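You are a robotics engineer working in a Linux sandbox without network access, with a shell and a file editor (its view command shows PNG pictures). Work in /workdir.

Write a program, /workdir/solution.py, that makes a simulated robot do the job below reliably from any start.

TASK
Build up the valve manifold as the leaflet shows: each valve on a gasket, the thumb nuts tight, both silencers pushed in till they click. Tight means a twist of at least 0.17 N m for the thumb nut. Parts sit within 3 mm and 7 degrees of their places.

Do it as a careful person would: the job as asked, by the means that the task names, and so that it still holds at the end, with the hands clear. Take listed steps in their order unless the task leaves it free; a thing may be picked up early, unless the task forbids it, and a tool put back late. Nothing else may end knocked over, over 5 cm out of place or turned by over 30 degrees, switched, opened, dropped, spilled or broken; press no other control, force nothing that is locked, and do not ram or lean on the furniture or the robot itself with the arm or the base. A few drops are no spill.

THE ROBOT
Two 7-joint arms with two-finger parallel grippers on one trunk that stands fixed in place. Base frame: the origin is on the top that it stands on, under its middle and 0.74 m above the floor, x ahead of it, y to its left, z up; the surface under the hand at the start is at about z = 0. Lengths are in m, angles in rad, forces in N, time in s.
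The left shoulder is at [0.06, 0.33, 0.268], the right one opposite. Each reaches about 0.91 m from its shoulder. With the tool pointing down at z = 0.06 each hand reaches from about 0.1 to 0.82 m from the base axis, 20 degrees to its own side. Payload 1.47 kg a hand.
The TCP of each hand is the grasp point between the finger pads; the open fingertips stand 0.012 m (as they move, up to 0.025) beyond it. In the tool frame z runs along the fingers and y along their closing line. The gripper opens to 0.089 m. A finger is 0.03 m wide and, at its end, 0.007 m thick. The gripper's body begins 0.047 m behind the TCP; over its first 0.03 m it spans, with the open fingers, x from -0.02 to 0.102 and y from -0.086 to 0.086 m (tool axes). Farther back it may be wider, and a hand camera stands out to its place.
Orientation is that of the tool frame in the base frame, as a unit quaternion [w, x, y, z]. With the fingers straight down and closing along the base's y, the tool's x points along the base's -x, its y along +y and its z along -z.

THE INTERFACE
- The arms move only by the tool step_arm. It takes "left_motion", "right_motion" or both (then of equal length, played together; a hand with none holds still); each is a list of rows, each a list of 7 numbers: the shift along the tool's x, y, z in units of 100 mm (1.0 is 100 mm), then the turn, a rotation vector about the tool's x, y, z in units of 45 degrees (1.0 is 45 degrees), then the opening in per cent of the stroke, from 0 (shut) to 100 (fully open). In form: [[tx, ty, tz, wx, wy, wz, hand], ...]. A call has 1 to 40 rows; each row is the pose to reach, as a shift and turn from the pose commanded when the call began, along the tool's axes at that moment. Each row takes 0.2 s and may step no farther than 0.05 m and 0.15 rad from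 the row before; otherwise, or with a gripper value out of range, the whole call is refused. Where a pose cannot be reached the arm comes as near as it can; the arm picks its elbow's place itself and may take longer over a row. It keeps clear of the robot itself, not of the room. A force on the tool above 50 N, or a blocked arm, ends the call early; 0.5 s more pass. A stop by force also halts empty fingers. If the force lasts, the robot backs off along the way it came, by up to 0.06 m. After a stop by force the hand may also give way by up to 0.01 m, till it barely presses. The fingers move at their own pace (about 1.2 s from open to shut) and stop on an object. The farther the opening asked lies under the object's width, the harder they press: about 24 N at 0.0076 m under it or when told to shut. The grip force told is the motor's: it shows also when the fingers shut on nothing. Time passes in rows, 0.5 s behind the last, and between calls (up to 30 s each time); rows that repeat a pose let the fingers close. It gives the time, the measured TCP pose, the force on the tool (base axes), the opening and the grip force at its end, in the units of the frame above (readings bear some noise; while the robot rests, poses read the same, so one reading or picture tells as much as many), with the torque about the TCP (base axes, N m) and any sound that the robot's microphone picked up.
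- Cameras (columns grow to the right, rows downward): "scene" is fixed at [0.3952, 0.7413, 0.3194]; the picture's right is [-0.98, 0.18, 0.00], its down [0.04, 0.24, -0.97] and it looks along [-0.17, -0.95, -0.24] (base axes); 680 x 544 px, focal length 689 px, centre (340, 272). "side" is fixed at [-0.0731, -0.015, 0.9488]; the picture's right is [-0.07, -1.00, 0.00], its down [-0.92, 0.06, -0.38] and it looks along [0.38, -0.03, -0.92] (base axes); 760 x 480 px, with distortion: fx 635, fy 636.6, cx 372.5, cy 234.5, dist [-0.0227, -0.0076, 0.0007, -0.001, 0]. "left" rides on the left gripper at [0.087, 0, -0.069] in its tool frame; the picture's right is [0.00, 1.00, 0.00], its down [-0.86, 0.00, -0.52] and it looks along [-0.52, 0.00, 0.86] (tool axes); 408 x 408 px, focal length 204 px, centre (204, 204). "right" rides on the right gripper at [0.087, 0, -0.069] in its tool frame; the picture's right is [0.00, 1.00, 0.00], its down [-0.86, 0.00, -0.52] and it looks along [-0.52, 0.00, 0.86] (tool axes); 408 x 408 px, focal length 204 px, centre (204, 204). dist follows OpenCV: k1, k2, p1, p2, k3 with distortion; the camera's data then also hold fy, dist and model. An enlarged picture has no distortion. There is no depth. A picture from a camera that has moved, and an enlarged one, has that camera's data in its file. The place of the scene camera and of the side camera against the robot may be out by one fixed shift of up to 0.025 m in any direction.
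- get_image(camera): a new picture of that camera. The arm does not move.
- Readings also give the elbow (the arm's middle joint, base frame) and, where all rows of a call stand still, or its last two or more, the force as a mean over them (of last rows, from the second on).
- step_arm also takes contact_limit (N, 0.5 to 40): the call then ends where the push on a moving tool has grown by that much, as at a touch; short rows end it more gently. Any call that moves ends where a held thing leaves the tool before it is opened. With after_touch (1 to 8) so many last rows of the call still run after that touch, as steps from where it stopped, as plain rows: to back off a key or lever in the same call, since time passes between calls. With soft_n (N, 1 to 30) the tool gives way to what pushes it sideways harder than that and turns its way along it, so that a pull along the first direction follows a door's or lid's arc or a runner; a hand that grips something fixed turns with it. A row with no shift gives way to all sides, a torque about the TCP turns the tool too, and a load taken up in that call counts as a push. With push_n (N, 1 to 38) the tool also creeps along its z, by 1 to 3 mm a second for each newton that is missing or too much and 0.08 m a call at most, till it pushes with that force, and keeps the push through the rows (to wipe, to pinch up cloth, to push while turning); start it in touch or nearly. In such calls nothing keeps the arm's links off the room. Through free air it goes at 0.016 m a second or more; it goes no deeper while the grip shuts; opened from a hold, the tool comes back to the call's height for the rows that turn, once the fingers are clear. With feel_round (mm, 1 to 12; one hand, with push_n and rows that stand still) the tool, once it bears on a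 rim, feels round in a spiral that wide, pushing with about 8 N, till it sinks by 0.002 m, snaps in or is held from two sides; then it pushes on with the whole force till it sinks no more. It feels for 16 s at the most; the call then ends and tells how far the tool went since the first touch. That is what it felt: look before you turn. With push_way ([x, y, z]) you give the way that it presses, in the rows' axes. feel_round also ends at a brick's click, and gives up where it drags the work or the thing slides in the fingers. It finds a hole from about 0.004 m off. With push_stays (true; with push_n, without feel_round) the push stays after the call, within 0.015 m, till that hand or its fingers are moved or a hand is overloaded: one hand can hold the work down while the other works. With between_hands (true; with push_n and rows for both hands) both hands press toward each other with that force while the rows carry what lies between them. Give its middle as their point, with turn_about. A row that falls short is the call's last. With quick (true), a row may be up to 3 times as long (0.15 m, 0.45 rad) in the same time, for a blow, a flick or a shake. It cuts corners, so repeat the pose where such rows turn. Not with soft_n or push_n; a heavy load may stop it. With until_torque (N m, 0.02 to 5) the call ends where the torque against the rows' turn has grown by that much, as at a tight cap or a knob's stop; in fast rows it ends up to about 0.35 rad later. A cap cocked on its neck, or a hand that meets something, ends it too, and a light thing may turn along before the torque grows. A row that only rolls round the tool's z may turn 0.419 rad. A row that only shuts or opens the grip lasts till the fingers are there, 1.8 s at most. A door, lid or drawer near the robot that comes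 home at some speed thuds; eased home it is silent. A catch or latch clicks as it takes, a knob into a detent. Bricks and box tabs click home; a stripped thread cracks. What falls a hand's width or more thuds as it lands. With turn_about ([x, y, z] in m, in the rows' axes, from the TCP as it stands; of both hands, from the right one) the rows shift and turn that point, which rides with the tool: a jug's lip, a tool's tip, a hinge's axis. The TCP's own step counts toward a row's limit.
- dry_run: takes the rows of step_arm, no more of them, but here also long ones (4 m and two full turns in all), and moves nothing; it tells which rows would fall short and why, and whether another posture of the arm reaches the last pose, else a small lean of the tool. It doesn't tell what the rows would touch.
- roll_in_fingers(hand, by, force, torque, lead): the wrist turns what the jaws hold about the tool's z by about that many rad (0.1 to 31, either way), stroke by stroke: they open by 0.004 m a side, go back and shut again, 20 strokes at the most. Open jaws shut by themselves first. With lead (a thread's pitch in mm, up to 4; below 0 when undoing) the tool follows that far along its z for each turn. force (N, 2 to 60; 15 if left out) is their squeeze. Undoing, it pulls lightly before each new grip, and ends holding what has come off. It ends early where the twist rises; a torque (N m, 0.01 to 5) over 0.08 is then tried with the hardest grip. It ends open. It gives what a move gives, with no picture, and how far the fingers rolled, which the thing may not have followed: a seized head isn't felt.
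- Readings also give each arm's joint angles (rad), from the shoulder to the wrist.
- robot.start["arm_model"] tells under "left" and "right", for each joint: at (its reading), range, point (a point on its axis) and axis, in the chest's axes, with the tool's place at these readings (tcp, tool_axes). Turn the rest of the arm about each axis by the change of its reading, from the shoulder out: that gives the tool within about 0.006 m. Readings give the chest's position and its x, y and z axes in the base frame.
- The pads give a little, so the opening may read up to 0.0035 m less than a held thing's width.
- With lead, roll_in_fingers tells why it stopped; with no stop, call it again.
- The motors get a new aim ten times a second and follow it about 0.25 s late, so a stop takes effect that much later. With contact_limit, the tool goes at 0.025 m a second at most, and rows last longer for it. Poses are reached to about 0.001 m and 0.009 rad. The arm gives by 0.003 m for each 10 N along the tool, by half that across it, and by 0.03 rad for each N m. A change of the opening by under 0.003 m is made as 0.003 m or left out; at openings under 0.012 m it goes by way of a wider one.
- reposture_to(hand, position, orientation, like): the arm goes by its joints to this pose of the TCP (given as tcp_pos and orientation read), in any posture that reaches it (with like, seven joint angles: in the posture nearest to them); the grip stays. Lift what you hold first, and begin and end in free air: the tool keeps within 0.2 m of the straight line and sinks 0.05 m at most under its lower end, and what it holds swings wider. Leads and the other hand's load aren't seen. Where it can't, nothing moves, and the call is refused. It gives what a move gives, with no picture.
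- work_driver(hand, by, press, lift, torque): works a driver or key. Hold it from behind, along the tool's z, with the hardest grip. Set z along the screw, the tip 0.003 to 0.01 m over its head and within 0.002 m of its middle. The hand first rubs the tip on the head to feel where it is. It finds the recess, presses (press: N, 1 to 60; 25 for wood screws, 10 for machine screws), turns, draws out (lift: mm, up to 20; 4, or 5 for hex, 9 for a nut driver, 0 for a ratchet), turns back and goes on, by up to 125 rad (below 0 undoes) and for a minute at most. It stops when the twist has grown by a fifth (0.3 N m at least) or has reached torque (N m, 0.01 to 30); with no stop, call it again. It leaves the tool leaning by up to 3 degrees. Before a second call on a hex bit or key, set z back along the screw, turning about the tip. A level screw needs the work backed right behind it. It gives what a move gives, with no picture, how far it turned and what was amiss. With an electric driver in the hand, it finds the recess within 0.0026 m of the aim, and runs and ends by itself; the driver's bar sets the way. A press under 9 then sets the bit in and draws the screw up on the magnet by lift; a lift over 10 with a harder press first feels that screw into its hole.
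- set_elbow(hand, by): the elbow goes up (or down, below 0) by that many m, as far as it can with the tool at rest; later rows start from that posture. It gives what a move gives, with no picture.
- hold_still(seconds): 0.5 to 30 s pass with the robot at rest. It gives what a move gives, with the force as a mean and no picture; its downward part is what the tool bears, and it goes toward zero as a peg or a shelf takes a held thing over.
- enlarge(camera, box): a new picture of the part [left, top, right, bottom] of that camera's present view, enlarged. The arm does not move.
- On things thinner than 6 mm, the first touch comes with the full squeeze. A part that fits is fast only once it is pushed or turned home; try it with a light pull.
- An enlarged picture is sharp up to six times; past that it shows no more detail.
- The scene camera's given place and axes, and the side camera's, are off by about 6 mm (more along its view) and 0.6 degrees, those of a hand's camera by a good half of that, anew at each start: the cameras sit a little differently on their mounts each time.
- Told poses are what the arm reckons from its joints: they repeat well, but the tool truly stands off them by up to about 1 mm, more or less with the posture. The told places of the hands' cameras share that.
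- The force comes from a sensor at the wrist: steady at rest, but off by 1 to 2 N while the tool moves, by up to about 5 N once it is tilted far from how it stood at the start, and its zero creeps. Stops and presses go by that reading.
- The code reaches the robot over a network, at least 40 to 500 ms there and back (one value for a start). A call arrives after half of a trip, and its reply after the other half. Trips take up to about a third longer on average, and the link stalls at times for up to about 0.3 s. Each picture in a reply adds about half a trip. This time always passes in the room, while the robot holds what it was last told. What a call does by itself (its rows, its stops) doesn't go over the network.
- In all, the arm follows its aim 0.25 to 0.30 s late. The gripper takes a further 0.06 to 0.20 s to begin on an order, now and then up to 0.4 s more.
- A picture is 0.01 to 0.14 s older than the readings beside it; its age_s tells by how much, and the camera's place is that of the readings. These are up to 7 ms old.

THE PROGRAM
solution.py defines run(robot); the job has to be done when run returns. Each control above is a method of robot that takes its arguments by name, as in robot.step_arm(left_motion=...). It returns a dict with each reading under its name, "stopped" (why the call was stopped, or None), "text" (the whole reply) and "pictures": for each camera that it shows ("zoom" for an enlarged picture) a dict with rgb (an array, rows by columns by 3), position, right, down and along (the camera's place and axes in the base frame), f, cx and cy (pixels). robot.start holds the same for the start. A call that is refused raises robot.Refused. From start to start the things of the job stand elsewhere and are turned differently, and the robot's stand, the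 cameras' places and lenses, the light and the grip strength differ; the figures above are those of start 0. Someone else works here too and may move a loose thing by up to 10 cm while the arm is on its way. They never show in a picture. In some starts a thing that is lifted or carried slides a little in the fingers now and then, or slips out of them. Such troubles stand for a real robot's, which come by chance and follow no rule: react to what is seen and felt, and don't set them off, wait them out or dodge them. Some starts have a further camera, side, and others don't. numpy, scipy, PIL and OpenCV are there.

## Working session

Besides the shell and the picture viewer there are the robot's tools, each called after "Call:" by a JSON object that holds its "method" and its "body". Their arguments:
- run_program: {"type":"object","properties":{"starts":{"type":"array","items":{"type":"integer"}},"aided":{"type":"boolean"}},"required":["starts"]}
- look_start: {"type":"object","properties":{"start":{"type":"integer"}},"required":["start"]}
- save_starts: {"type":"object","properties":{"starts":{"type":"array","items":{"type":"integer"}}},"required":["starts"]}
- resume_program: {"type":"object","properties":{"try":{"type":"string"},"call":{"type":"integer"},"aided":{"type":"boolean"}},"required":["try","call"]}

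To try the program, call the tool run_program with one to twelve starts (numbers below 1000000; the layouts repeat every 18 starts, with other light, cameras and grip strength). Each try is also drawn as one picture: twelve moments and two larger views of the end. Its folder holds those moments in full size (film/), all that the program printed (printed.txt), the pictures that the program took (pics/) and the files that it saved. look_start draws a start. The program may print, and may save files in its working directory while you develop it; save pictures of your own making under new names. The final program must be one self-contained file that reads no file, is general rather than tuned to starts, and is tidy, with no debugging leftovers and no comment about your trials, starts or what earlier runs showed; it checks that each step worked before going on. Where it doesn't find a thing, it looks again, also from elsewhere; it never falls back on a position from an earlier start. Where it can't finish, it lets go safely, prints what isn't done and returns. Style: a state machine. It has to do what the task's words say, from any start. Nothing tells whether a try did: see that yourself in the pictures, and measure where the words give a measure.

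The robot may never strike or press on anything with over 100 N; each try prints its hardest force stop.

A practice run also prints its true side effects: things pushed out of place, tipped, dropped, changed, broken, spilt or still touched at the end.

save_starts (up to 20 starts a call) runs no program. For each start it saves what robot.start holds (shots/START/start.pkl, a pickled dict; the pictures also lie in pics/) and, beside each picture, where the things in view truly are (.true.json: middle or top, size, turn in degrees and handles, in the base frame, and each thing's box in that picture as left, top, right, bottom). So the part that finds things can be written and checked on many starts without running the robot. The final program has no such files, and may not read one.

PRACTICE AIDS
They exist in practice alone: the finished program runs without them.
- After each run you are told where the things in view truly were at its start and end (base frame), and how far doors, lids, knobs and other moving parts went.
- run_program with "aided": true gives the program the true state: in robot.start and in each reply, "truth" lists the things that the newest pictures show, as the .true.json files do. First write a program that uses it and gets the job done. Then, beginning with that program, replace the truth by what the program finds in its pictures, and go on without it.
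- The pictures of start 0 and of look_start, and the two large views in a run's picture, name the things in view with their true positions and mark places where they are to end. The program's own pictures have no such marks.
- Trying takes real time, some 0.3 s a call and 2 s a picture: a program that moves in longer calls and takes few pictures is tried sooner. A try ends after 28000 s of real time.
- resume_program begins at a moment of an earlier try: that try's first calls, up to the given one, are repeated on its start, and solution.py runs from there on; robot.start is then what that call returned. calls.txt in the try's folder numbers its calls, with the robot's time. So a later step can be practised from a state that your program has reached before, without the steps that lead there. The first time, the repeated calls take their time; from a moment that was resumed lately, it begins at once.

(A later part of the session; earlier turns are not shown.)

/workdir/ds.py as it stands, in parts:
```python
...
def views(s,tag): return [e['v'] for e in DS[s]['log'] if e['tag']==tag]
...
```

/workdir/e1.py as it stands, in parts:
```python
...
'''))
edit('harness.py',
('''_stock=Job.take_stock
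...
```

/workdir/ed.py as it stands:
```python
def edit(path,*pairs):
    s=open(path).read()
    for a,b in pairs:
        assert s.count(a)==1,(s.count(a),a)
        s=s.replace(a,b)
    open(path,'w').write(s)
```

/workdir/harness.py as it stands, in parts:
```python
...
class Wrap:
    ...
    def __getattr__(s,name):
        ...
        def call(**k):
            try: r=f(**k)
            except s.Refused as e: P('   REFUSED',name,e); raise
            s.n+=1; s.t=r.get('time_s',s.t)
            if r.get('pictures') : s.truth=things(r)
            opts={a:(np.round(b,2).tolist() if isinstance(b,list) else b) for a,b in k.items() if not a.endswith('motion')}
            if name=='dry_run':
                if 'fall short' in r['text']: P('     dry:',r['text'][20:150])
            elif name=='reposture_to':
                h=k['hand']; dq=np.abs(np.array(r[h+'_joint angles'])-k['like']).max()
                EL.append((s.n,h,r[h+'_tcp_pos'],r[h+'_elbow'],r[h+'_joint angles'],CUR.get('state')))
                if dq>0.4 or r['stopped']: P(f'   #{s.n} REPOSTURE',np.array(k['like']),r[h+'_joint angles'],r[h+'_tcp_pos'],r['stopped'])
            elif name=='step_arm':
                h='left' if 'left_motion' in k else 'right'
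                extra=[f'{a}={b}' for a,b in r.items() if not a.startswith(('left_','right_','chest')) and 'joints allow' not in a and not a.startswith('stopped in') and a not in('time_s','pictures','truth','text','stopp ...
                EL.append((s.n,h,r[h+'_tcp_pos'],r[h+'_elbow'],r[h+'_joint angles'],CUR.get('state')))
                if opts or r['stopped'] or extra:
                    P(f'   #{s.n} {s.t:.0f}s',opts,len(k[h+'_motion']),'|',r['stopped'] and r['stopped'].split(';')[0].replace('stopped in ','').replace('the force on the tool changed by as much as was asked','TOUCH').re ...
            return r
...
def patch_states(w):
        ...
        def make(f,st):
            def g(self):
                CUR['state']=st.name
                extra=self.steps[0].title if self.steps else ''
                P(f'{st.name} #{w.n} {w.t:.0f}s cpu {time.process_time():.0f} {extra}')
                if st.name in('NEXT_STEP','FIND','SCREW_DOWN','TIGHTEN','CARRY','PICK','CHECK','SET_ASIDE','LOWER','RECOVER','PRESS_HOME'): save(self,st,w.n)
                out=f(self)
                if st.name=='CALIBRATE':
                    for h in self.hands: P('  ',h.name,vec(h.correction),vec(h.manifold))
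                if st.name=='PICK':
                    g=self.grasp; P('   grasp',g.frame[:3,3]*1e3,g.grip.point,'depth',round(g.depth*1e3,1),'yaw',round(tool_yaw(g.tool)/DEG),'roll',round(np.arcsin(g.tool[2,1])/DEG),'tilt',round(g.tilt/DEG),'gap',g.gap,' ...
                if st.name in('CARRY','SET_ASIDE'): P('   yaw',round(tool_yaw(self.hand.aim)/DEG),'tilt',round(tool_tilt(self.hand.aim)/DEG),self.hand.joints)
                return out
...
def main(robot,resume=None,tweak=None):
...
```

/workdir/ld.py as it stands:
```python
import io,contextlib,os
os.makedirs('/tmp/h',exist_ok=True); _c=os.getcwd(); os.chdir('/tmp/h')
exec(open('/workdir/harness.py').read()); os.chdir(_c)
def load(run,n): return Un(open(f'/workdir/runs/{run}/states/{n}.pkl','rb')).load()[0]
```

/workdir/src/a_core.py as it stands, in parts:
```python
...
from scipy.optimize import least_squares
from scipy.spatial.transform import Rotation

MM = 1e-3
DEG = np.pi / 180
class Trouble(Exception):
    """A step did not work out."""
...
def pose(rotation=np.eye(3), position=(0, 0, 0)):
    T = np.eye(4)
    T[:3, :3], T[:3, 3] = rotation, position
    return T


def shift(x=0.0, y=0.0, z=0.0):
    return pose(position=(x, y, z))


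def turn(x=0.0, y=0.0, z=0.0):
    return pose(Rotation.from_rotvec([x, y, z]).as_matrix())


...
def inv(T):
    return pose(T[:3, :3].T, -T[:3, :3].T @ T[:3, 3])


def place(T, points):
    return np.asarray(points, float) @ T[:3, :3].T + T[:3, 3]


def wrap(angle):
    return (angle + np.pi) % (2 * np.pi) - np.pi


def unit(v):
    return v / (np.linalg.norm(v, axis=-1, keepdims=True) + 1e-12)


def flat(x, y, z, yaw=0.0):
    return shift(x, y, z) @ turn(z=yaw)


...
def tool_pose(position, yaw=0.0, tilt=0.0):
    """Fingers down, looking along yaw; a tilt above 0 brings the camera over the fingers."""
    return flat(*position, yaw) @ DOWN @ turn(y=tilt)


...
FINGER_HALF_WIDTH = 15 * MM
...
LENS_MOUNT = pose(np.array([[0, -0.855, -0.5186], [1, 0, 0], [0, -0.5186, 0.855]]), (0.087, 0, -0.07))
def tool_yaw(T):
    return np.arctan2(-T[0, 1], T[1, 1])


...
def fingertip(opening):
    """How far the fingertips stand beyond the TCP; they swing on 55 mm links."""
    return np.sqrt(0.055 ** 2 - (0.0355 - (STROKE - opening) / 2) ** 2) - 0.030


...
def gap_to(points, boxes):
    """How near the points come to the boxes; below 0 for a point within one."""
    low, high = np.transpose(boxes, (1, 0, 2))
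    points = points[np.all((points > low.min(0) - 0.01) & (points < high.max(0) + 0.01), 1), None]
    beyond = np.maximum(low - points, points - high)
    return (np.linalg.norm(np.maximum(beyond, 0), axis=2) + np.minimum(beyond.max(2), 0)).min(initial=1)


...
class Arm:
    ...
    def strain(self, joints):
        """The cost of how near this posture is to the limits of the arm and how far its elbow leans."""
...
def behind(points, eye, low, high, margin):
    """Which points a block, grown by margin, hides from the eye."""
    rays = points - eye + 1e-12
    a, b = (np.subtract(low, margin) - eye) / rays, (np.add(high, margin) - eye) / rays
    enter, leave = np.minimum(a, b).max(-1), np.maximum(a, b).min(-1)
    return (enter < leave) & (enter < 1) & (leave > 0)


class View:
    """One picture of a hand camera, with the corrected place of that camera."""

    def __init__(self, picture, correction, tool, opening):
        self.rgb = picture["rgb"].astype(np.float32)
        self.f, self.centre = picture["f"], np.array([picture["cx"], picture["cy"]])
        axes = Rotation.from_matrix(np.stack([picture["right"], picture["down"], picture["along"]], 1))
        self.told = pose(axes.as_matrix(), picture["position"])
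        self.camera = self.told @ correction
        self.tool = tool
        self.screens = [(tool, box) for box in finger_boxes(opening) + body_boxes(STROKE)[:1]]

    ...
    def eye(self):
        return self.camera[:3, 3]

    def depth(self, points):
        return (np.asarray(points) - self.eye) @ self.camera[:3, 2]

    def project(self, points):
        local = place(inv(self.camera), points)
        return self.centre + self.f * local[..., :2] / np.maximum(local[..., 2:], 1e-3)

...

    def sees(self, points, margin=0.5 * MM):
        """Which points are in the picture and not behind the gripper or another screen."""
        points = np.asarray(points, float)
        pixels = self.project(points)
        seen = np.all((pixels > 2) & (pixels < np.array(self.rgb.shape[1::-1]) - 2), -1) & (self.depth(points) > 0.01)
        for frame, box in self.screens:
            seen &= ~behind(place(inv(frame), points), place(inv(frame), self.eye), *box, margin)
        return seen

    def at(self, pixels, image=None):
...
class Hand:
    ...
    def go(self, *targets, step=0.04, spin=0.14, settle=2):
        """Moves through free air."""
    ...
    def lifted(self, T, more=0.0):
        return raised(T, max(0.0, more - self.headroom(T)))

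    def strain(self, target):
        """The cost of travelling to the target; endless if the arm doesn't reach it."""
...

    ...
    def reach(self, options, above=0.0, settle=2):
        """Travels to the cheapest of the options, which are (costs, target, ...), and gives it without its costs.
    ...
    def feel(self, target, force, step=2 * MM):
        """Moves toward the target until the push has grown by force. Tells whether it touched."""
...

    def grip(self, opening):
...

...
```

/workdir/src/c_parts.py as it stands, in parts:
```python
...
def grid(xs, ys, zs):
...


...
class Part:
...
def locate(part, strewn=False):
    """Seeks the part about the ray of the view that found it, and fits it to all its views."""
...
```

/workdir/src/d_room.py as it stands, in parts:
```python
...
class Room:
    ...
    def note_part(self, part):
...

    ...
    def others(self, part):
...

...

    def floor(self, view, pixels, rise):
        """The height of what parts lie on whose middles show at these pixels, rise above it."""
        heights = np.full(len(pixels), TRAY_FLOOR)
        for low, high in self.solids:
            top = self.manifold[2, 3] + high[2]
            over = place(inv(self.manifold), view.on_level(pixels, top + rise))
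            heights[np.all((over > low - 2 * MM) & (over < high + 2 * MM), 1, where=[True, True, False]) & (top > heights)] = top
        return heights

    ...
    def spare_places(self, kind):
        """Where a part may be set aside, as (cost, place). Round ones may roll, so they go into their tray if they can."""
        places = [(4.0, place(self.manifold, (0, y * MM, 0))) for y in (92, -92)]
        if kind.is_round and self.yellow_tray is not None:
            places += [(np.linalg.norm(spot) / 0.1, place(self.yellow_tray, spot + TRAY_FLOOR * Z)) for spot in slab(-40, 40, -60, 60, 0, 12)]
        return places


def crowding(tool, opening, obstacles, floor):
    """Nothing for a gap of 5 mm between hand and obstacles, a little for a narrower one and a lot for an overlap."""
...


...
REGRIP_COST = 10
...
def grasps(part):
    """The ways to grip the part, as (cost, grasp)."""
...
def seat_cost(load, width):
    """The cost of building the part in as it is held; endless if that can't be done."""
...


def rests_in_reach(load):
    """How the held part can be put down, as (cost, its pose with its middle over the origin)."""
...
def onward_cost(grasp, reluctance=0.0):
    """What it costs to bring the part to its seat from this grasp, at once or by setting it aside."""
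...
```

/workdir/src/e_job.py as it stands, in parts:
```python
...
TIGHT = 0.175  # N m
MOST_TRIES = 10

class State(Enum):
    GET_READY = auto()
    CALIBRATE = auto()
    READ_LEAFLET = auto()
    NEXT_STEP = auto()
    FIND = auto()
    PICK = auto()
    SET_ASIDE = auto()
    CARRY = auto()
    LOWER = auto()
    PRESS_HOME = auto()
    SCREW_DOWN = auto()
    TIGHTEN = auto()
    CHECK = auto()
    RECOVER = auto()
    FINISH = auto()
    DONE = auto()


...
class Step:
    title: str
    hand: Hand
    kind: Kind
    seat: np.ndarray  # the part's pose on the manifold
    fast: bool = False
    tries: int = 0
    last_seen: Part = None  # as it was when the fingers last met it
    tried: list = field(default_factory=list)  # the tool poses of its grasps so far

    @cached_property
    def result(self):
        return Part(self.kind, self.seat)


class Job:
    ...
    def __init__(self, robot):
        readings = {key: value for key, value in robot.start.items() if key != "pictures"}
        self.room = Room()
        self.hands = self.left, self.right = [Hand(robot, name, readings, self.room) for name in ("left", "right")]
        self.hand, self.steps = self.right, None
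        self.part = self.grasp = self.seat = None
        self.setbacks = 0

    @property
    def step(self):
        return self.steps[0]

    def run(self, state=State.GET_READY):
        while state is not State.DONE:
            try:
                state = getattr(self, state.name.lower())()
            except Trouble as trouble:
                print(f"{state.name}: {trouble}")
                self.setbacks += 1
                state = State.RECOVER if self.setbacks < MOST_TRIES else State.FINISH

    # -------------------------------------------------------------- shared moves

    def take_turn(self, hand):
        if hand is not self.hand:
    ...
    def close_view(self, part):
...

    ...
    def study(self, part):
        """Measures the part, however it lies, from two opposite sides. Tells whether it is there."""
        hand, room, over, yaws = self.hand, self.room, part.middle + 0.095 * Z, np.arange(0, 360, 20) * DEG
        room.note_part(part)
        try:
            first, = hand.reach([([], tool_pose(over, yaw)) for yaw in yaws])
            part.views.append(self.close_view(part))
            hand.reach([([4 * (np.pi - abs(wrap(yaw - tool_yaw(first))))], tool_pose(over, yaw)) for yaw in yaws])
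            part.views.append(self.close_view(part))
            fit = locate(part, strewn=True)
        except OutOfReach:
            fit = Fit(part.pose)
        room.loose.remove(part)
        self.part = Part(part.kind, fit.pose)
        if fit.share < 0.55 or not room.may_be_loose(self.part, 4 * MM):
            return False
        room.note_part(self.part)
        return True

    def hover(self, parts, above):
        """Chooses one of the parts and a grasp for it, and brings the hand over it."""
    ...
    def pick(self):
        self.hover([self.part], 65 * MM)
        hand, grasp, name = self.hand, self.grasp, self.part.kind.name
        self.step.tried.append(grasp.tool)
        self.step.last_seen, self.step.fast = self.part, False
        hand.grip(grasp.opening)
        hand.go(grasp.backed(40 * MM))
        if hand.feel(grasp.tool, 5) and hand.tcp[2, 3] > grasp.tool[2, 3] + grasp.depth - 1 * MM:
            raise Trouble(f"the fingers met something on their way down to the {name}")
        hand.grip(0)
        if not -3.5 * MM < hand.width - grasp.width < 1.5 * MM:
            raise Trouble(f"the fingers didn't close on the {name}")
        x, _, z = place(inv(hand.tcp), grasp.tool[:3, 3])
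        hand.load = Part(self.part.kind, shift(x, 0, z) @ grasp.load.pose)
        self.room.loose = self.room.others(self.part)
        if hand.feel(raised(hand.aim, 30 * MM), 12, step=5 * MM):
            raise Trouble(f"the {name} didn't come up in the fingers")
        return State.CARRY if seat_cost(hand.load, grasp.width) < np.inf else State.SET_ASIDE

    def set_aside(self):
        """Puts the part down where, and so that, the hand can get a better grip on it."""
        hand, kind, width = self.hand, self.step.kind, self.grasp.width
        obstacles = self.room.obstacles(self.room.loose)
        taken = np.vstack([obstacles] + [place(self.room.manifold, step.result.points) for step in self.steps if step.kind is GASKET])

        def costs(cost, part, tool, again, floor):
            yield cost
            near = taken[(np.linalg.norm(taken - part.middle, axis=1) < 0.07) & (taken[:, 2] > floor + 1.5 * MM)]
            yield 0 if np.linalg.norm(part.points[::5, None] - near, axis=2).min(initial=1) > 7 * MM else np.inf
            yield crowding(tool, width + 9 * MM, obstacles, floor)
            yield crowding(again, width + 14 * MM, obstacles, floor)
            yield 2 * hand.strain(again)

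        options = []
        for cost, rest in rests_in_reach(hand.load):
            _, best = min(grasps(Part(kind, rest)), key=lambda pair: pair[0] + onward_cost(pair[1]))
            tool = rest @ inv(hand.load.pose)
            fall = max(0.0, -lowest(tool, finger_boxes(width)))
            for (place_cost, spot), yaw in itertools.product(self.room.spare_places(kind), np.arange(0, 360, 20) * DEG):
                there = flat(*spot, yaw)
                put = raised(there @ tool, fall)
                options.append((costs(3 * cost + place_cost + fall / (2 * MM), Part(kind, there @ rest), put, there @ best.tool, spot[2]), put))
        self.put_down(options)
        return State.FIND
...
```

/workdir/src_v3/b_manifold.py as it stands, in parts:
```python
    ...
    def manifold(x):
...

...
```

```bash
cd /workdir && sed -n 225,290p runs/029_start43/o.txt | cut -c1-220 | grep -v truth; echo; sed -n 418,470p runs/029_start47/o.txt | cut -c1-220
```

```text
   fit inspect v80 share 0.72 moved [-0.01 -0.01 -1.08  0.2   0.26  0.  ] at [ 255.01 -259.15    5.47] up [-0.01 -0.    1.  ]
PICK #527 792s cpu 61 thumb nut on station 2
   #534 804s {'contact_limit': 5} 21 | None | [ 259.1 -257.4   38. ] F [0.1, 0.6, -0.5] T [-0.09, 0.03, 0.05] w 0.0336 0.0 q7 -0.045
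   #536 808s {'contact_limit': 12} 6 | None | [ 259.  -257.9   68. ] F [0.3, 0.4, -1.1] T [-0.05, 0.06, 0.04] w 0.024 27.7 q7 -0.049
   grasp [ 255.1  -259.13   16.97] (0, 0, 11.5) depth 6.5 yaw -157 roll 0 tilt -12 gap 0.005 width 0.024 27.7 held [   2.43   -0.     32.84   -0.   -168.44    0.  ]
CARRY #536 808s cpu 62 thumb nut on station 2
PRINT CARRY: TEST DROP
RECOVER #538 811s cpu 62 thumb nut on station 2
CHECK #541 815s cpu 62 thumb nut on station 2
   fit check v82 share 0.25 moved [-0.12 -0.08  6.82  0.05 -0.3  -0.  ] at [302.08 -40.27  71.88] up [ 0. -0.  1.]
FIND #547 822s cpu 63 thumb nut on station 2
   stock v83 strewn=False 3.2s sil[260,-38,35]0.83 sil[281,-68,63]0.79 sil[259,-71,14]0.76 thu[259,9,16]0.75 thu[323,-42,74]0.73 thu-X[301,6,90]0.68 thu[333,-85,77]0.67 grey yellow
   stock v83 strewn=True 5.2s thu[259,9,18]0.83 thu[324,-40,80]0.81 thu-X[301,6,90]0.75 thu[324,-86,80]0.68 thu[278,-71,45]0.67 thu[259,-43,16]0.67 grey yellow
   fit study v85 share 0.53 moved [ 22.8    0.19  -2.24  -3.1  -30.09  -0.64] at [317.7  -39.67  54.6 ] up [-0.71 -0.03  0.7 ]
   study -> False
   fit study v87 share 0.55 moved [-1.2  -0.35  0.07 -0.11  0.33  0.  ] at [249.54   8.59  19.59] up [-1.    0.   -0.06]
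   study -> False
   fit study v89 share 0.55 moved [ 12.31  -0.46  -3.53 -13.23  21.4   -1.53] at [290.89 -73.3   32.5 ] up [-0.94  0.01 -0.35]
   study -> False
   fit study v91 share 0.54 moved [ -3.15  -0.08  -2.45  51.71  96.46 -11.64] at [318.98 -92.35  69.73] up [-0.84  0.01 -0.54]
   study -> False
   fit study v93 share 0.47 moved [ -8.2   -2.29  15.2  158.15   7.43  53.56] at [254.98 -39.61  24.87] up [-0.77 -0.   -0.63]
   study -> False
   stock v94 strewn=False 3.7s sil[307,-263,13]0.98 sil[332,-302,12]0.97 thu[268,-302,15]0.77 sil[320,-175,13]0.64 grey yellow
   fit inspect v95 share 0.65 moved [ 0.27  0.52  1.85  0.13  0.2  -0.  ] at [ 267.99 -301.73    6.85] up [-0.  0.  1.]
PICK #612 940s cpu 94 thumb nut on station 2
   #619 955s {'contact_limit': 5} 20 | None | [ 273.6 -300.9   38.7] F [0.7, 0.2, -0.2] T [-0.05, 0.1, 0.02] w 0.0336 0.1 q7 -0.014
   #621 959s {'contact_limit': 12} 6 | None | [ 273.4 -301.3   69.1] F [0.5, 0.0, -1.1] T [-0.01, 0.1, 0.01] w 0.024 28.3 q7 -0.014
   grasp [ 268.   -301.75   18.35] (0, 0, 11.5) depth 6.5 yaw -172 roll 0 tilt -12 gap 0.005 width 0.024 28.3 held [   1.2     0.     32.41   -0.   -168.03    0.  ]
CARRY #621 959s cpu 97 thumb nut on station 2
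   fit follow_load v96 share 0.70 moved [-0.09 -0.08 -0.4   0.15 -0.29  0.  ] at [ 267.9  -301.77   36.76] up [ 0.01 -0.    1.  ]
   yaw -130 tilt -12 [ 0.82  0.03  0.06  2.32 -0.    1.    0.  ]
LOWER #626 963s cpu 97 thumb nut on station 2
   fit follow_load v97 share 0.80 moved [ 0.33  0.41  0.   -0.05 -0.02  0.  ] at [301.93 -42.02  83.96] up [0.01 0.   1.  ]
   #629 967s {'contact_limit': 5} 9 | row 7: TOUCH | [305.9 -35.2 104. ] F [0.1, 0.7, 0.0] T [-0.05, 0.05, 0.05] w 0.024 27.8 q7 0.003
CHECK #631 969s cpu 97 thumb nut on station 2
   fit check v99 share 0.84 moved [-0.12  0.1   5.5   0.25 -0.36  0.  ] at [302.08 -40.09  70.56] up [0.01 0.   1.  ]
SCREW_DOWN #637 976s cpu 98 thumb nut on station 2
   #642 985s {'contact_limit': 5} 13 | None | [302.5 -40.   96.9] F [0.5, 0.4, -0.6] T [-0.05, 0.09, -0.01] w 0.0316 0.0 q7 -2.26
   #648 994s {'until_torque': 0.08} 13 | None | [302.4 -39.2  97.9] F [0.2, -0.7, 1.8] T [-0.08, 0.07, 0.01] w 0.024 27.8 q7 2.466
   #653 1007s {'until_torque': 0.08} 13 | None | [302.1 -39.4  95.8] F [1.2, 1.6, -1.1] T [0.0, 0.02, -0.02] w 0.024 28.1 q7 2.492
   #658 1019s {'until_torque': 0.08} 13 | None | [302.2 -39.5  95.9] F [1.8, 3.1, -0.7] T [0.02, 0.09, 0.0] w 0.0244 27.2 q7 2.496
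   #663 1031s {'until_torque': 0.08} 13 | None | [302.2 -39.8  96. ] F [1.7, 1.5, -2.7] T [0.0, 0.09, -0.04] w 0.0244 27.5 q7 2.491
   #668 1045s {'until_torque': 0.08} 13 | None | [302.3 -40.2  96.1] F [1.5, 1.5, -0.9] T [-0.01, 0.07, -0.04] w 0.024 27.8 q7 2.52
   #673 1057s {'until_torque': 0.08} 13 | None | [302.2 -40.6  95.8] F [1.6, 2.0, -4.2] T [-0.04, 0.04, -0.03] w 0.0244 27.7 q7 2.519
   #678 1071s {'until_torque': 0.08} 13 | None | [302.3 -39.7  96.1] F [1.7, 1.5, -0.8] T [0.01, 0.07, -0.04] w 0.0244 28.3 q7 2.506
   #683 1082s {'until_torque': 0.08} 13 | row 9: TORQUE | [302.1 -39.9  96.8] F [1.1, 0.0, -0.9] T [0.01, 0.1, -0.04] w 0.024 27.9 q7 0.377
TIGHTEN #683 1082s cpu 98 thumb nut on station 2
   #688 1089s {'until_torque': 0.175} 8 | row 3: TORQUE | [301.  -39.6  96.8] F [0.0, 0.1, -0.8] T [-0.01, 0.04, -0.09] w 0.024 27.5 q7 -2.11
   #693 1095s {'until_torque': 0.175} 8 | row 2: TORQUE | [302.2 -39.9  96.5] F [-0.2, 1.0, -1.3] T [0.0, 0.05, -0.11] w 0.024 28.2 q7 -2.374
   #698 1101s {'until_torque': 0.175} 8 | row 3: TORQUE | [301.8 -39.7  97.5] F [0.4, 0.3, -0.9] T [-0.02, 0.12, -0.2] w 0.024 28.2 q7 -2.239
CHECK #700 1103s cpu 99 thumb nut on station 2
   fit check v101 share 0.78 moved [ 0.04  0.24 -0.32 -0.22 -0.28  0.  ] at [302.24 -39.96  64.74] up [ 0.   -0.01  1.  ]
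NEXT_STEP #706 1107s cpu 99 thumb nut on station 3
FIND #706 1107s cpu 99 thumb nut on station 3
   stock v102 strewn=False 2.8s sil[307,-263,12]0.99 sil[332,-302,12]0.97 sil-X[317,-159,12]0.66 sil[343,-169,34]0.65 grey yellow
   stock v102 strewn=True 4.1s thu[314,-296,17]0.76 thu-X[325,-162,18]0.65 thu[311,-171,16]0.62 thu[309,-267,19]0.61 thu[296,-172,17]0.61 grey yellow

SET_ASIDE #471 696s cpu 62 green valve on station 3
   #472 698s {} 2 | None | [313.7 -48.7 152.6] F [0.2, 0.3, -0.8] T [0.01, 0.03, -0.04] w 0.0861 27.3 q7 -2.335 head pan, tilt=[-0.141, 1.077]
   REFUSED reposture_to it found no way there; nothing moved
   #473 699s {} 1 | None | [313.8 -48.9 152.6] F [0.5, 0.6, -1.1] T [-0.04, 0.05, -0.08] w 0.0861 27.5 q7 -2.337 head pan, tilt=[-0.141, 1.077]
   #475 704s {} 1 | None | [330.3 120.  199.9] F [0.3, 0.3, -1.5] T [-0.04, 0.04, -0.01] w 0.0861 27.9 q7 0.658 head pan, tilt=[-0.141, 1.077]
   #478 709s {} 4 | None | [291.2 -33.9  68.4] F [0.2, 0.5, -0.9] T [-0.01, 0.04, -0.02] w 0.0861 27.4 q7 0.934 head pan, tilt=[-0.141, 1.077]
   #479 712s {'contact_limit': 5} 10 | row 10: TOUCH | [292.1 -34.2  52.5] F [0.0, 0.5, 1.3] T [0.02, -0.03, -0.03] w 0.0861 27.5 q7 0.831 head pan, tilt=[-0.141, 1.077]
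   #480 713s {} 1 | None | [292.2 -34.1  52.4] F [0.5, 0.6, 0.3] T [-0.06, 0.07, -0.05] w 0.0888 0.1 q7 0.852 head pan, tilt=[-0.141, 1.077]
   #481 715s {} 2 | None | [291.7 -33.6  92.5] F [0.1, 0.7, 0.2] T [-0.08, 0.03, -0.03] w 0.0888 0.1 q7 1.115 head pan, tilt=[-0.141, 1.077]
   yaw -90 tilt -36 [ 0.92 -0.01  0.06  2.6   1.53  0.34  1.11]
FIND #481 715s cpu 62 green valve on station 3
   #482 716s {} 1 | None | [291.7 -33.4 123.7] F [0.5, 0.4, 0.3] T [-0.05, 0.06, -0.05] w 0.0888 0.0 q7 1.325 head pan, tilt=[-0.141, 1.077]
   #485 720s {} 3 | None | [303.4 -47.8 147.5] F [0.3, 0.2, -0.2] T [-0.03, 0.06, 0.0] w 0.0888 0.2 q7 -0.04 head pan, tilt=[-0.141, 1.077]
   truth ('solenoid valve', [0.293, -0.047, 0.047], 90.0, 0)
   #487 721s {} 1 | None | [303.4 -47.8 147.5] F [0.4, 0.2, -0.2] T [-0.03, 0.07, 0.0] w 0.0888 0.0 q7 -0.04 head pan, tilt=[-0.141, 1.077]
   #490 727s {} 3 | None | [303.4 -48.3 148.9] F [0.2, 0.3, -0.3] T [-0.03, 0.04, 0.0] w 0.0888 0.1 q7 2.749 head pan, tilt=[-0.141, 1.077]
   truth ('solenoid valve', [0.293, -0.047, 0.047], 90.0, 0)
   fit study v76 share 0.89 moved [ 0.43 -1.57 -5.45  0.36 -0.01  0.14] at [302.78 -46.71  33.72] up [0.   0.01 1.  ]
   study -> True
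PICK #491 727s cpu 69 green valve on station 3
   #492 735s {} 1 | None | [303.4 -48.3 148.8] F [0.4, 0.3, -0.2] T [-0.03, 0.07, 0.0] w 0.0888 0.1 q7 2.749 head pan, tilt=[-0.141, 1.077]
   #495 739s {} 3 | None | [302.8 -46.7 131.9] F [0.3, 0.3, -0.2] T [-0.05, 0.05, -0.01] w 0.0888 0.0 q7 0.995 head pan, tilt=[-0.141, 1.077]
   #496 741s {} 1 | None | [302.8 -46.7 131.7] F [0.3, 0.2, -0.2] T [-0.03, 0.05, 0.0] w 0.0307 0.0 q7 0.995 head pan, tilt=[-0.141, 1.077]
   #497 743s {} 3 | None | [303.2 -45.6 106.4] F [0.3, 0.3, -0.1] T [-0.04, 0.05, -0.01] w 0.0307 0.1 q7 0.995 head pan, tilt=[-0.141, 1.077]
   #498 747s {'contact_limit': 5} 20 | None | [303.1 -46.3  66.5] F [0.7, 0.1, 0.1] T [-0.02, 0.11, 0.0] w 0.0307 0.1 q7 0.997 head pan, tilt=[-0.141, 1.077]
   #499 749s {} 1 | None | [303.3 -46.4  66.6] F [1.0, 0.4, 0.2] T [-0.05, 0.14, 0.0] w 0.0259 27.4 q7 0.984 head pan, tilt=[-0.141, 1.077]
   #500 751s {'contact_limit': 12} 6 | None | [303.2 -46.9  96.1] F [0.2, 0.2, -1.6] T [-0.04, 0.02, 0.0] w 0.0259 27.2 q7 0.988 head pan, tilt=[-0.141, 1.077]
   grasp [302.81 -46.55  51.72] (0, 0, 18) depth 10.0 yaw 180 roll 0 tilt 0 gap 0.0025 width 0.0259 27.2 held [ -0.52  -0.    32.89  -0.   179.89   0.  ]
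CARRY #500 751s cpu 69 green valve on station 3
   truth ('solenoid valve', [0.292, -0.047, 0.077], 90.0, 0)
   fit follow_load v77 share 0.91 moved [ 0.71 -0.03  0.49 -0.29  0.43  0.09] at [301.72 -47.06  63.71] up [0. 0. 1.]
   #502 752s {} 1 | None | [303.4 -46.3 132.2] F [0.7, 0.3, -1.3] T [-0.06, 0.09, 0.0] w 0.0259 27.8 q7 0.988 head pan, tilt=[-0.141, 1.077]
   #505 758s {} 3 | None | [ 301. -190.  116.] F [0.5, 0.4, -1.2] T [-0.06, 0.08, 0.0] w 0.0259 28.2 q7 -1.974 head pan, tilt=[-0.141, 1.077]
   yaw 0 tilt 0 [ 1.09  0.46  0.05  1.76 -0.04  0.93 -1.97]
LOWER #505 758s cpu 69 green valve on station 3
   truth ('solenoid valve', [0.312, -0.19, 0.096], -90.0, 0)
   fit follow_load v78 share 0.85 moved [-1.24 -0.06 -0.9  -0.1   0.03 -0.1 ] at [ 301.11 -189.97   82.71] up [-0. -0.  1.]
   #507 760s {} 3 | None | [ 303.  -190.4  114.1] F [0.3, 0.3, -1.3] T [-0.05, 0.06, 0.0] w 0.0259 28.2 q7 -1.977 head pan, tilt=[-0.141, 1.077]
   #508 765s {'contact_limit': 5} 23 | None | [ 302.6 -190.3   69.9] F [0.3, 0.5, 1.6] T [0.0, 0.03, 0.01] w 0.0259 27.7 q7 -1.97 head pan, tilt=[-0.141, 1.077]
   #509 766s {} 1 | None | [ 302.6 -190.1   68.4] F [0.7, 0.3, 0.3] T [-0.06, 0.1, 0.0] w 0.0352 0.1 q7 -1.97 head pan, tilt=[-0.141, 1.077]
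   #510 768s {} 2 | None | [ 301.8 -189.9  108.2] F [0.4, 0.3, -0.3] T [-0.05, 0.06, -0.01] w 0.0352 0.1 q7 -1.97 head pan, tilt=[-0.141, 1.077]
CHECK #510 768s cpu 69 green valve on station 3
   #511 769s {} 1 | None | [ 302.3 -190.   112.5] F [0.7, 0.4, -0.3] T [-0.06, 0.12, -0.01] w 0.0888 0.1 q7 -1.972 head pan, tilt=[-0.141, 1.077]
   #514 772s {} 3 | None | [ 312.5 -139.8  163.9] F [0.5, 0.3, 0.2] T [-0.05, 0.07, -0.01] w 0.0888 0.1 q7 -1.792 head pan, tilt=[-0.141, 1.077]
   truth ('valve gasket', [0.303, -0.19, 0.035], -90.0, 0) ('solenoid valve', [0.314, -0.19, 0.05], -90.0, 0)
   fit check v80 share 0.96 moved [-0.04 -0.01 -0.63  0.2  -0.29 -0.03] at [ 302.27 -189.93   36.32] up [0. 0. 1.]
NEXT_STEP #516 772s cpu 70 blue valve on station 1
CHECK #516 772s cpu 70 blue valve on station 1
   #517 774s {} 1 | None | [ 312.5 -139.8  164. ] F [0.4, 0.3, 0.2] T [-0.05, 0.06, -0.01] w 0.0888 0.0 q7 -1.792 head pan, tilt=[-0.141, 1.077]
   #520 777s {} 3 | None | [ 312.5 -139.8  164. ] F [0.4, 0.3, 0.2] T [-0.06, 0.07, -0.01] w 0.0888 0.0 q7 -1.792 head pan, tilt=[-0.141, 1.077]
   truth ('solenoid valve', [0.313, -0.09, 0.05], -90.0, 0) ('valve gasket', [0.304, -0.091, 0.035], -90.0, 0)
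   fit check v82 share 0.92 moved [-0.21 -0.13 -1.05 -0.19 -0.15 -0.14] at [302.12 -90.05  35.91] up [ 0. -0.  1.]
NEXT_STEP #522 777s cpu 71 yellow valve on station 2
```

```bash
cd /workdir && cat > t_41.py <<'EOF'
from ld import *
job=load('029_start41',375)
hand=job.hand; kind=job.step.kind; width=job.grasp.width
print('manifold',vec(job.room.manifold),'loose',[(p.kind.name,p.middle*1e3) for p in job.room.loose],job.room.trays.keys())
obstacles=job.room.obstacles(job.room.loose)
for cost,rest in rests_in_reach(hand.load):
    c,best=min(grasps(Part(kind,rest)),key=lambda p:p[0]+onward_cost(p[1]))
    print('rest',cost,rest[2,:3],'best',c,onward_cost(best),best.grip.point,best.grip.axis,best.tilt/DEG)
    tool=rest@inv(hand.load.pose)
    for (pc,spot),yaw in itertools.product(job.room.spare_places(kind),(0,20,160,180,200,340)):
        there=flat(*spot,yaw*DEG)
        print(spot*1e3,yaw,crowding(there@tool,width+9*MM,obstacles,spot[2]),crowding(there@best.tool,width+14*MM,obstacles,spot[2]),hand.strain(there@best.tool),hand.strain(there@tool))
EOF
python t_41.py; grep -n -i -A12 "layout 2\b" layouts.txt | head -5; ls shots | head -30 | tr '\n' ' '
```

```text
manifold [303.58  10.27  34.09  -0.04  -0.01   0.19] loose [('green valve', array([345.9 , 268.93,  17.01]))] dict_keys(['grey'])
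rest 20.0 [ 0.  0. -1.] best 3.666666666666667 18.000000000022503 (0, 0, 18) [0. 1. 0.] 55.0
[303.28 102.26  34.02] 0 14.057820629503745 inf 0.616165963593766 0.12521264713532182
[303.28 102.26  34.02] 20 35.39525273961009 inf 0.4651927705111301 0.18309088622871492
[303.28 102.26  34.02] 160 33.59071805665288 39.35544561625183 2.890351145302581 0.4566693877260495
[303.28 102.26  34.02] 180 13.910335271039163 inf 1.2587085325934138 0.3982602123779354
[303.28 102.26  34.02] 200 39.39846121867271 inf 0.45605007732369485 0.3399011646474374
[303.28 102.26  34.02] 340 40.2009648060749 inf 1.3516018562257244 0.06732114204473282
[303.88 -81.73  34.16] 0 2.29809139109155 inf 0.4367056908673136 0.17245319541807863
[303.88 -81.73  34.16] 20 4.558435711991132 inf 0.4256330484693622 0.23058297138522793
[303.88 -81.73  34.16] 160 2.9226902196364346 inf 0.4424580555691974 0.4091675089412955
[303.88 -81.73  34.16] 180 2.29808309702306 inf 0.4272253293370764 0.35083119641604604
[303.88 -81.73  34.16] 200 2.3521095539363492 2.127155487465531 0.42213600003182083 0.29265612830064325
[303.88 -81.73  34.16] 340 2.3979815754490263 inf 0.4558282738082698 0.11440892209128829
0 1 10 11 12 13 14 15 16 17 2 3 4 5 6 7 8 9 
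```

View /workdir/start0/pics/000_side.png

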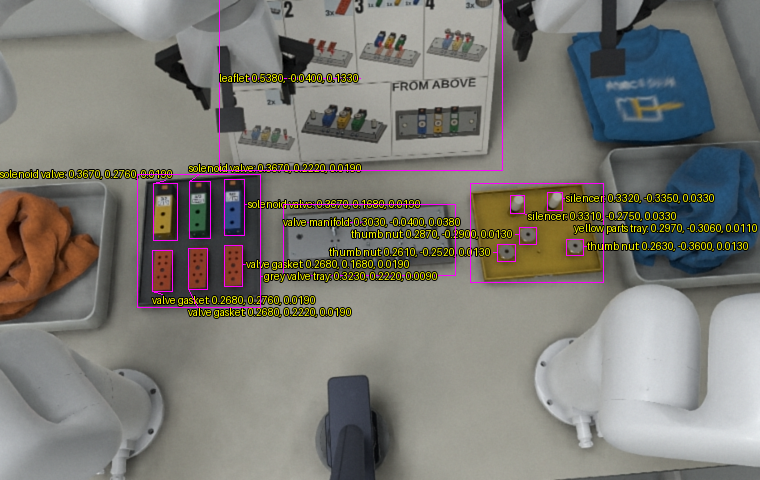

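```bash
cd /workdir && cp -r src src_v4 && cat > /tmp/e.py <<'EOF'
import sys; sys.path.insert(0,'/workdir')
from ed import edit
edit('/workdir/src/d_room.py',
("""        places = [(4.0, place(self.manifold, (0, y * MM, 0))) for y in (92, -92)]
""","""        places = [(4.0, place(self.manifold, (0, y * MM, 0))) for y in (92, -92)]
        places += [(6.0, spot * (1, 1, 0)) for spot in place(self.manifold, grid([-105], (-120, -60, 0, 60, 120), [0]))]
"""),
("""    def floor(self, view, pixels, rise):""",
"""    @property
    def screens(self):
        return [(self.manifold, (low + 2 * MM, high - 2 * MM)) for low, high in self.solids]

    def hidden_share(self, part, tool):
        \"\"\"How much of the part the manifold hides from the camera with the tool in this pose.\"\"\"
        return np.mean(hidden(part.points, (tool @ LENS_MOUNT)[:3, 3], self.screens))

    def floor(self, view, pixels, rise):"""),
)
edit('/workdir/src/a_core.py',
("""class View:
""","""def hidden(points, eye, screens):
    \"\"\"Which points the screens, blocks given as (frame, corners), hide from the eye.\"\"\"
    return np.any([behind(place(inv(T), points), place(inv(T), eye), *box, 0.5 * MM) for T, box in screens], 0)


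class View:
"""),
("""    def sees(self, points, margin=0.5 * MM):
        \"\"\"Which points are in the picture and not behind the gripper or another screen.\"\"\"
        points = np.asarray(points, float)
        pixels = self.project(points)
        seen = np.all((pixels > 2) & (pixels < np.array(self.rgb.shape[1::-1]) - 2), -1) & (self.depth(points) > 0.01)
        for frame, box in self.screens:
            seen &= ~behind(place(inv(frame), points), place(inv(frame), self.eye), *box, margin)
        return seen
""","""    def sees(self, points):
        \"\"\"Which points are in the picture and not behind the gripper or another screen.\"\"\"
        pixels = self.project(points)
        within = np.all((pixels > 2) & (pixels < np.array(self.rgb.shape[1::-1]) - 2), -1)
        return within & (self.depth(points) > 0.01) & ~hidden(points, self.eye, self.screens)
"""),
("""        self.tool = tool
        self.screens""","""        self.screens"""),
)
edit('/workdir/src/e_job.py',
("""    PICK = auto()
""","""    PICK = auto()
    SHOVE = auto()
"""),
("""    tries: int = 0
""","""    tries: int = 0
    misses: int = 0  # grasps that failed in a row
"""),
("MOST_TRIES = 10","MOST_TRIES = 14"),
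("""        hand, room, over, yaws = self.hand, self.room, part.middle + 0.095 * Z, np.arange(0, 360, 20) * DEG
        room.note_part(part)
        try:
            first, = hand.reach([([], tool_pose(over, yaw)) for yaw in yaws])
            part.views.append(self.close_view(part))
            hand.reach([([4 * (np.pi - abs(wrap(yaw - tool_yaw(first))))], tool_pose(over, yaw)) for yaw in yaws])
            part.views.append(self.close_view(part))
            fit = locate(part, strewn=True)
""","""        hand, room, taken = self.hand, self.room, []
        room.note_part(part)
        try:
            for _ in range(2):
                tools = [tool_pose(part.middle + 0.095 * Z, yaw * DEG) for yaw in range(0, 360, 15)]
                tool, = hand.reach([([15 * room.hidden_share(part, T), *(4 * (np.pi - abs(wrap(tool_yaw(T) - yaw))) for yaw in taken)], T)
                                    for T in tools])
                taken.append(tool_yaw(tool))
                part.views.append(self.close_view(part))
                part.views[-1].screens += room.screens
            fit = locate(part, strewn=True)
"""),
("""        self.hover([self.part], 65 * MM)
        hand, grasp, name = self.hand, self.grasp, self.part.kind.name
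""","""        if self.step.misses >= 2:
            return State.SHOVE
        try:
            self.hover([self.part], 65 * MM)
        except OutOfReach:
            return State.SHOVE
        hand, grasp, name = self.hand, self.grasp, self.part.kind.name
        self.step.misses += 1
"""),
("""            raise Trouble(f"the {name} didn't come up in the fingers")
        return State.CARRY if seat_cost(hand.load, grasp.width) < np.inf else State.SET_ASIDE
""","""            raise Trouble(f"the {name} didn't come up in the fingers")
        self.step.misses = 0
        return State.CARRY if seat_cost(hand.load, grasp.width) < np.inf else State.SET_ASIDE

    def shove(self):
        \"\"\"Pushes a part that the fingers can't get round with a finger's edge, to where it has more room.\"\"\"
        hand, part, step = self.hand, self.part, self.step
        obstacles = self.room.obstacles(self.room.others(part))
        step.misses, step.last_seen = 0, part

        def costs(start, way, opening):
            yield shove_cost(part, way, obstacles)
            yield crowding(start, opening, np.vstack([obstacles, part.points]), 0)
            yield max(crowding(shift(*way * share) @ start, opening, obstacles, 0) for share in (0.33, 0.67, 1))
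            yield hand.strain(shift(*way) @ start)

        options = [(costs(start, way, opening), start, way, opening) for start, way, opening in shoves(part, self.room.manifold)]
        start, way, opening = hand.reach(options, 65 * MM)
        hand.grip(opening)
        if hand.feel(start, 5):
            raise Trouble(f"the fingers met something on their way down beside the {part.kind.name}")
        hand.feel(shift(*way) @ start, 8, step=4 * MM)
        step.last_seen, self.room.loose = Part(part.kind, hand.tcp @ inv(start) @ part.pose), self.room.others(part)
        hand.feel(shift(*-3 * MM * unit(way)) @ hand.aim, 8)
        hand.go(hand.lifted(hand.aim), step=0.02, settle=0)
        return State.FIND
"""),
("""            yield crowding(again, width + 14 * MM, obstacles, floor)
            yield 2 * hand.strain(again)
""","""            yield min(crowding(again, width + 14 * MM, obstacles, floor), 2 * REGRIP_COST)
            yield min(2 * hand.strain(again), 2 * REGRIP_COST)
"""),
)
open('/workdir/src/d_room.py','a').write('''

def shoves(part, manifold):
    """The ways to push the part with the edge of one finger or of both, as (the tool's pose behind it, the way, the opening)."""
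    for yaw in np.arange(0, 360, 15) * DEG:
        heading = shift(*part.middle) @ pose(manifold[:3, :3]) @ turn(z=yaw)
        points = place(inv(heading), part.points)
        back, top = points[:, 0].min() - FINGER_HALF_WIDTH - 5 * MM, points[:, 2].max()
        for (opening, aside), level, facing in itertools.product(((0, 0), (38, 24), (38, -24)), (0, 0.5), (0, np.pi)):
            start = heading @ tool_pose((back, aside * MM, level * top + fingertip(opening * MM)), facing)
            for length in (30, 50, 70, 90):
                yield start, length * MM * heading[:3, 0], opening * MM


def shove_cost(part, way, obstacles):
    """The cost of pushing the part this way, and of how little room it has then; endless if something is in its way."""
    heading = flat(*part.middle, np.arctan2(way[1], way[0]))
    points, length = place(inv(heading), part.points), np.linalg.norm(way)
    lane = (np.r_[0, points[:, 1].min(), points[:, 2].min() + 2 * MM], points.max(0) + length * X)
    overlap = -gap_to(place(inv(heading), obstacles), [lane]) / MM
    room = cKDTree(obstacles[:, :2]).query((part.points + way)[:, :2])[0].min() / MM
    return length / (30 * MM) + max(0.0, 25 - room) / 2 + 3 * max(0.0, overlap) if overlap < 3 else np.inf
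''')
edit('/workdir/src/a_core.py',("from scipy.spatial.transform import Rotation\n","from scipy.spatial import cKDTree\nfrom scipy.spatial.transform import Rotation\n"))
EOF
python /tmp/e.py && grep -n "\.tool\b" src/*.py | grep -i view; grep -n "sees(" src/*.py
cat > t_shove.py <<'EOF'
from ld import *
import time
for run,n in (('029_start43',766),('029_start50',521)):
    job=load(run,n); hand=job.hand; part=job.part; t0=time.time()
    obstacles=job.room.obstacles(job.room.others(part))
    res=[]
    for start,way,opening in shoves(part,job.room.manifold):
        c=[shove_cost(part,way,obstacles)]
        if c[0]<np.inf:
            c.append(crowding(start,opening,np.vstack([obstacles,part.points]),0))
            c.append(max(crowding(shift(*way*s)@start,opening,obstacles,0) for s in (.33,.67,1)))
            if sum(c)<np.inf: res.append((sum(c),c,start,way,opening))
    res.sort(key=lambda r:r[0]); print(run,part.middle*1e3,len(res),time.time()-t0)
    for r in res[:8]: print(np.array(r[1]),r[2][:3,3]*1e3,round(tool_yaw(r[2])/DEG),r[3]*1e3,r[4],hand.strain(r[2]))
EOF
python t_shove.py
```

```text
src/a_core.py:266:    def sees(self, points):
src/a_core.py:497:    samples = samples[view.sees(place(T, samples[:, :3]))]
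src/c_parts.py:285:    pixels = pixels[view.sees(view.on_level(pixels, 0.02))]
src/d_room.py:34:        self.loose = [part for part in self.loose if not view.sees(part.points).all()]
029_start43 [285.48 -66.65  46.97] 120 5.279937744140625
[3.01 0.   0.  ] [317.56 -90.64  71.03] -180 [-70.    -0.02   0.02] 0.038 0.1252515449031629
[3.01 0.   0.  ] [317.56 -90.64  71.03] 0 [-70.    -0.02   0.02] 0.038 0.3992858435981559
[3.01 0.   0.  ] [317.56 -90.64  77.23] -180 [-70.    -0.02   0.02] 0.038 0.12525125634812953
[3.01 0.   0.  ] [317.56 -90.64  77.23] 0 [-70.    -0.02   0.02] 0.038 0.3992861261789939
[3.68 0.   0.  ] [317.56 -90.64  71.03] -180 [-90.    -0.02   0.02] 0.038 0.1252515449031629
[3.68 0.   0.  ] [317.56 -90.64  71.03] 0 [-90.    -0.02   0.02] 0.038 0.3992858435981559
[3.68 0.   0.  ] [317.56 -90.64  77.23] -180 [-90.    -0.02   0.02] 0.038 0.12525125634812953
[3.68 0.   0.  ] [317.56 -90.64  77.23] 0 [-90.    -0.02   0.02] 0.038 0.3992861261789939
029_start50 [ 309.75 -236.4    13.53] 100 5.1237804889678955
[3.79 0.   0.  ] [ 343.09 -236.42   37.8 ] 180 [-90.     0.09   0.01] 0.0 0.053981538340658386
[3.79 0.   0.  ] [ 343.09 -236.42   37.8 ] 0 [-90.     0.09   0.01] 0.0 0.4784895638033805
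[3.79 0.   0.  ] [ 343.09 -236.42   44.04] 180 [-90.     0.09   0.01] 0.0 0.05394633004897533
[3.79 0.   0.  ] [ 343.09 -236.42   44.04] 0 [-90.     0.09   0.01] 0.0 0.4784806907623071
[7.81 0.   0.  ] [ 277.47 -236.36   37.8 ] 0 [90.   -0.09 -0.01] 0.0 2.4546976326582337
[7.81 0.   0.  ] [ 277.47 -236.36   37.8 ] 180 [90.   -0.09 -0.01] 0.0 2.0668083032125657
[7.81 0.   0.  ] [ 277.47 -236.35   44.05] 0 [90.   -0.09 -0.01] 0.0 2.39852555532193
[7.81 0.   0.  ] [ 277.47 -236.35   44.05] 180 [90.   -0.09 -0.01] 0.0 2.0106387449813035
```

```bash
cd /workdir && python - <<'EOF'
from ed import edit
edit('src/e_job.py',("        if hand.feel(start, 5):\n","        if hand.feel(start, 5) and hand.tcp[2, 3] > start[2, 3] + 3 * MM:\n"))
edit('harness.py',("'SET_ASIDE','LOWER','RECOVER'","'SET_ASIDE','SHOVE','LOWER','RECOVER'"),
 ("and 'joints allow' not in a","and 'joints allow' not in a and 'head pan' not in a"))
EOF
cat > resume.sh <<'EOF'
#!/bin/bash
# usage: resume.sh RUN CALL [number of steps to finish]
cat > /workdir/solution.py <<EOT
exec(open('/workdir/harness.py').read())
def tweak(job,w):
    job.steps=job.steps[:${3:-99}]
def run(robot): main(robot,resume=('$1',$2),tweak=tweak)
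EOT
EOF
chmod +x resume.sh && ./resume.sh 029_start43 706 1 && cat solution.py && ls runs/029_start43/states | sort -n | tr '\n' ' '
```

```text
exec(open('/workdir/harness.py').read())
def tweak(job,w):
    job.steps=job.steps[:1]
def run(robot): main(robot,resume=('029_start43',706),tweak=tweak)
97.pkl 107.pkl 116.pkl 121.pkl 126.pkl 132.pkl 142.pkl 151.pkl 156.pkl 161.pkl 167.pkl 177.pkl 186.pkl 191.pkl 198.pkl 204.pkl 210.pkl 216.pkl 226.pkl 235.pkl 240.pkl 247.pkl 253.pkl 263.pkl 272.pkl 277.pkl 284.pkl 290.pkl 300.pkl 309.pkl 311.pkl 314.pkl 320.pkl 335.pkl 344.pkl 349.pkl 356.pkl 362.pkl 368.pkl 374.pkl 378.pkl 388.pkl 397.pkl 399.pkl 402.pkl 408.pkl 423.pkl 432.pkl 437.pkl 442.pkl 448.pkl 494.pkl 511.pkl 517.pkl 527.pkl 536.pkl 538.pkl 541.pkl 547.pkl 612.pkl 621.pkl 626.pkl 631.pkl 637.pkl 683.pkl 700.pkl 706.pkl 766.pkl 773.pkl 776.pkl 782.pkl 792.pkl 799.pkl 806.pkl 812.pkl 822.pkl 829.pkl 836.pkl 842.pkl 852.pkl 859.pkl 866.pkl 872.pkl 882.pkl 889.pkl 896.pkl 902.pkl 912.pkl 919.pkl 926.pkl 932.pkl 942.pkl 949.pkl 956.pkl 962.pkl 1417.pkl 1424.pkl 1430.pkl 1805.pkl 1812.pkl 1818.pkl 
```

Call:
{"method": "resume_program", "body": {"try": "029_start43", "call": 706, "aided": true}}

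```text
start 43: the program crashed; ended at 1283 s after 106 calls; force stops 0; side effects: none; picture: runs/030_start43/film.png
truly, at the start (base frame, m): valve gasket middle [0.268, 0.276, 0.019], turned -90.0 degrees; solenoid valve middle [0.367, 0.168, 0.019], turned -90.0 degrees; valve gasket middle [0.268, 0.222, 0.019], turned -90.0 degrees; solenoid valve middle [0.367, 0.276, 0.019], turned -90.0 degrees; valve gasket middle [0.268, 0.168, 0.019], turned -90.0 degrees; solenoid valve middle [0.367, 0.222, 0.019], turned -90.0 degrees; thumb nut middle [0.256, -0.259, 0.013], turned 54.0 degrees; thumb nut middle [0.268, -0.302, 0.013], turned 90.0 degrees; thumb nut middle [0.268, -0.356, 0.013], turned 90.0 degrees; silencer middle [0.306, -0.259, 0.013], turned 114.0 degrees; silencer middle [0.328, -0.301, 0.013], turned 159.0 degrees; yellow parts tray middle [0.303, -0.302, 0.011], turned -90.0 degrees; leaflet middle [0.538, -0.04, 0.133], turned -90.0 degrees; valve manifold middle [0.303, -0.04, 0.038], turned -90.0 degrees; folded blue t-shirt middle [0.553, -0.533, 0.031], turned -89.0 degrees; blue t-shirt middle [0.302, -0.569, 0.04], its own corners (two of the hem, then the upper outer ends) [[0.347, -0.628, 0.006], [0.298, -0.592, 0.005], [0.309, -0.47, 0.005], [0.385, -0.608, 0.005]], the middle of its top edge [0.295, -0.544, 0.061], 17% lying open
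truly, at the end (base frame, m): valve gasket middle [0.303, -0.09, 0.035], turned -91.0 degrees; solenoid valve middle [0.313, 0.011, 0.05], turned -89.0 degrees; valve gasket middle [0.303, -0.04, 0.034], turned -91.0 degrees; solenoid valve middle [0.314, -0.04, 0.05], turned -91.0 degrees; valve gasket middle [0.303, 0.01, 0.034], turned -88.0 degrees; solenoid valve middle [0.314, -0.09, 0.05], turned -90.0 degrees; thumb nut middle [0.287, -0.068, 0.045], turned 3.0 degrees; thumb nut middle [0.303, -0.04, 0.072], turned 117.0 degrees; thumb nut middle [0.303, 0.01, 0.072], turned 28.0 degrees; silencer middle [0.307, -0.259, 0.013], turned 15.0 degrees; silencer middle [0.328, -0.3, 0.013], turned 66.0 degrees; valve manifold middle [0.303, -0.04, 0.038], turned -90.0 degrees; orange t-shirt middle [0.302, 0.491, 0.04], its own corners (two of the hem, then the upper outer ends) [[0.346, 0.432, 0.006], [0.298, 0.468, 0.005], [0.308, 0.59, 0.005], [0.385, 0.452, 0.005]], the middle of its top edge [0.295, 0.516, 0.061], 17% lying open; leaflet middle [0.538, -0.04, 0.133], turned -90.0 degrees; yellow parts tray middle [0.303, -0.302, 0.011], turned -90.0 degrees; shirt basket middle [0.3, 0.495, 0.025], turned -90.0 degrees
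PICK: the fingers met something on their way down to the thumb nut
PICK: the fingers met something on their way down to the thumb nut
Traceback (most recent call last):
  File "solution.py", line 4, in run
    def run(robot): main(robot,resume=('029_start43',706),tweak=tweak)
                    ~~~~^^^^^^^^^^^^^^^^^^^^^^^^^^^^^^^^^^^^^^^^^^^^^^
  File "<string>", line 112, in main
  File "/tmp/_sol_7073.py", line 1310, in run
    state = getattr(self, state.name.lower())()
  File "<string>", line 87, in g
AttributeError: 'NoneType' object has no attribute 'pose'
```

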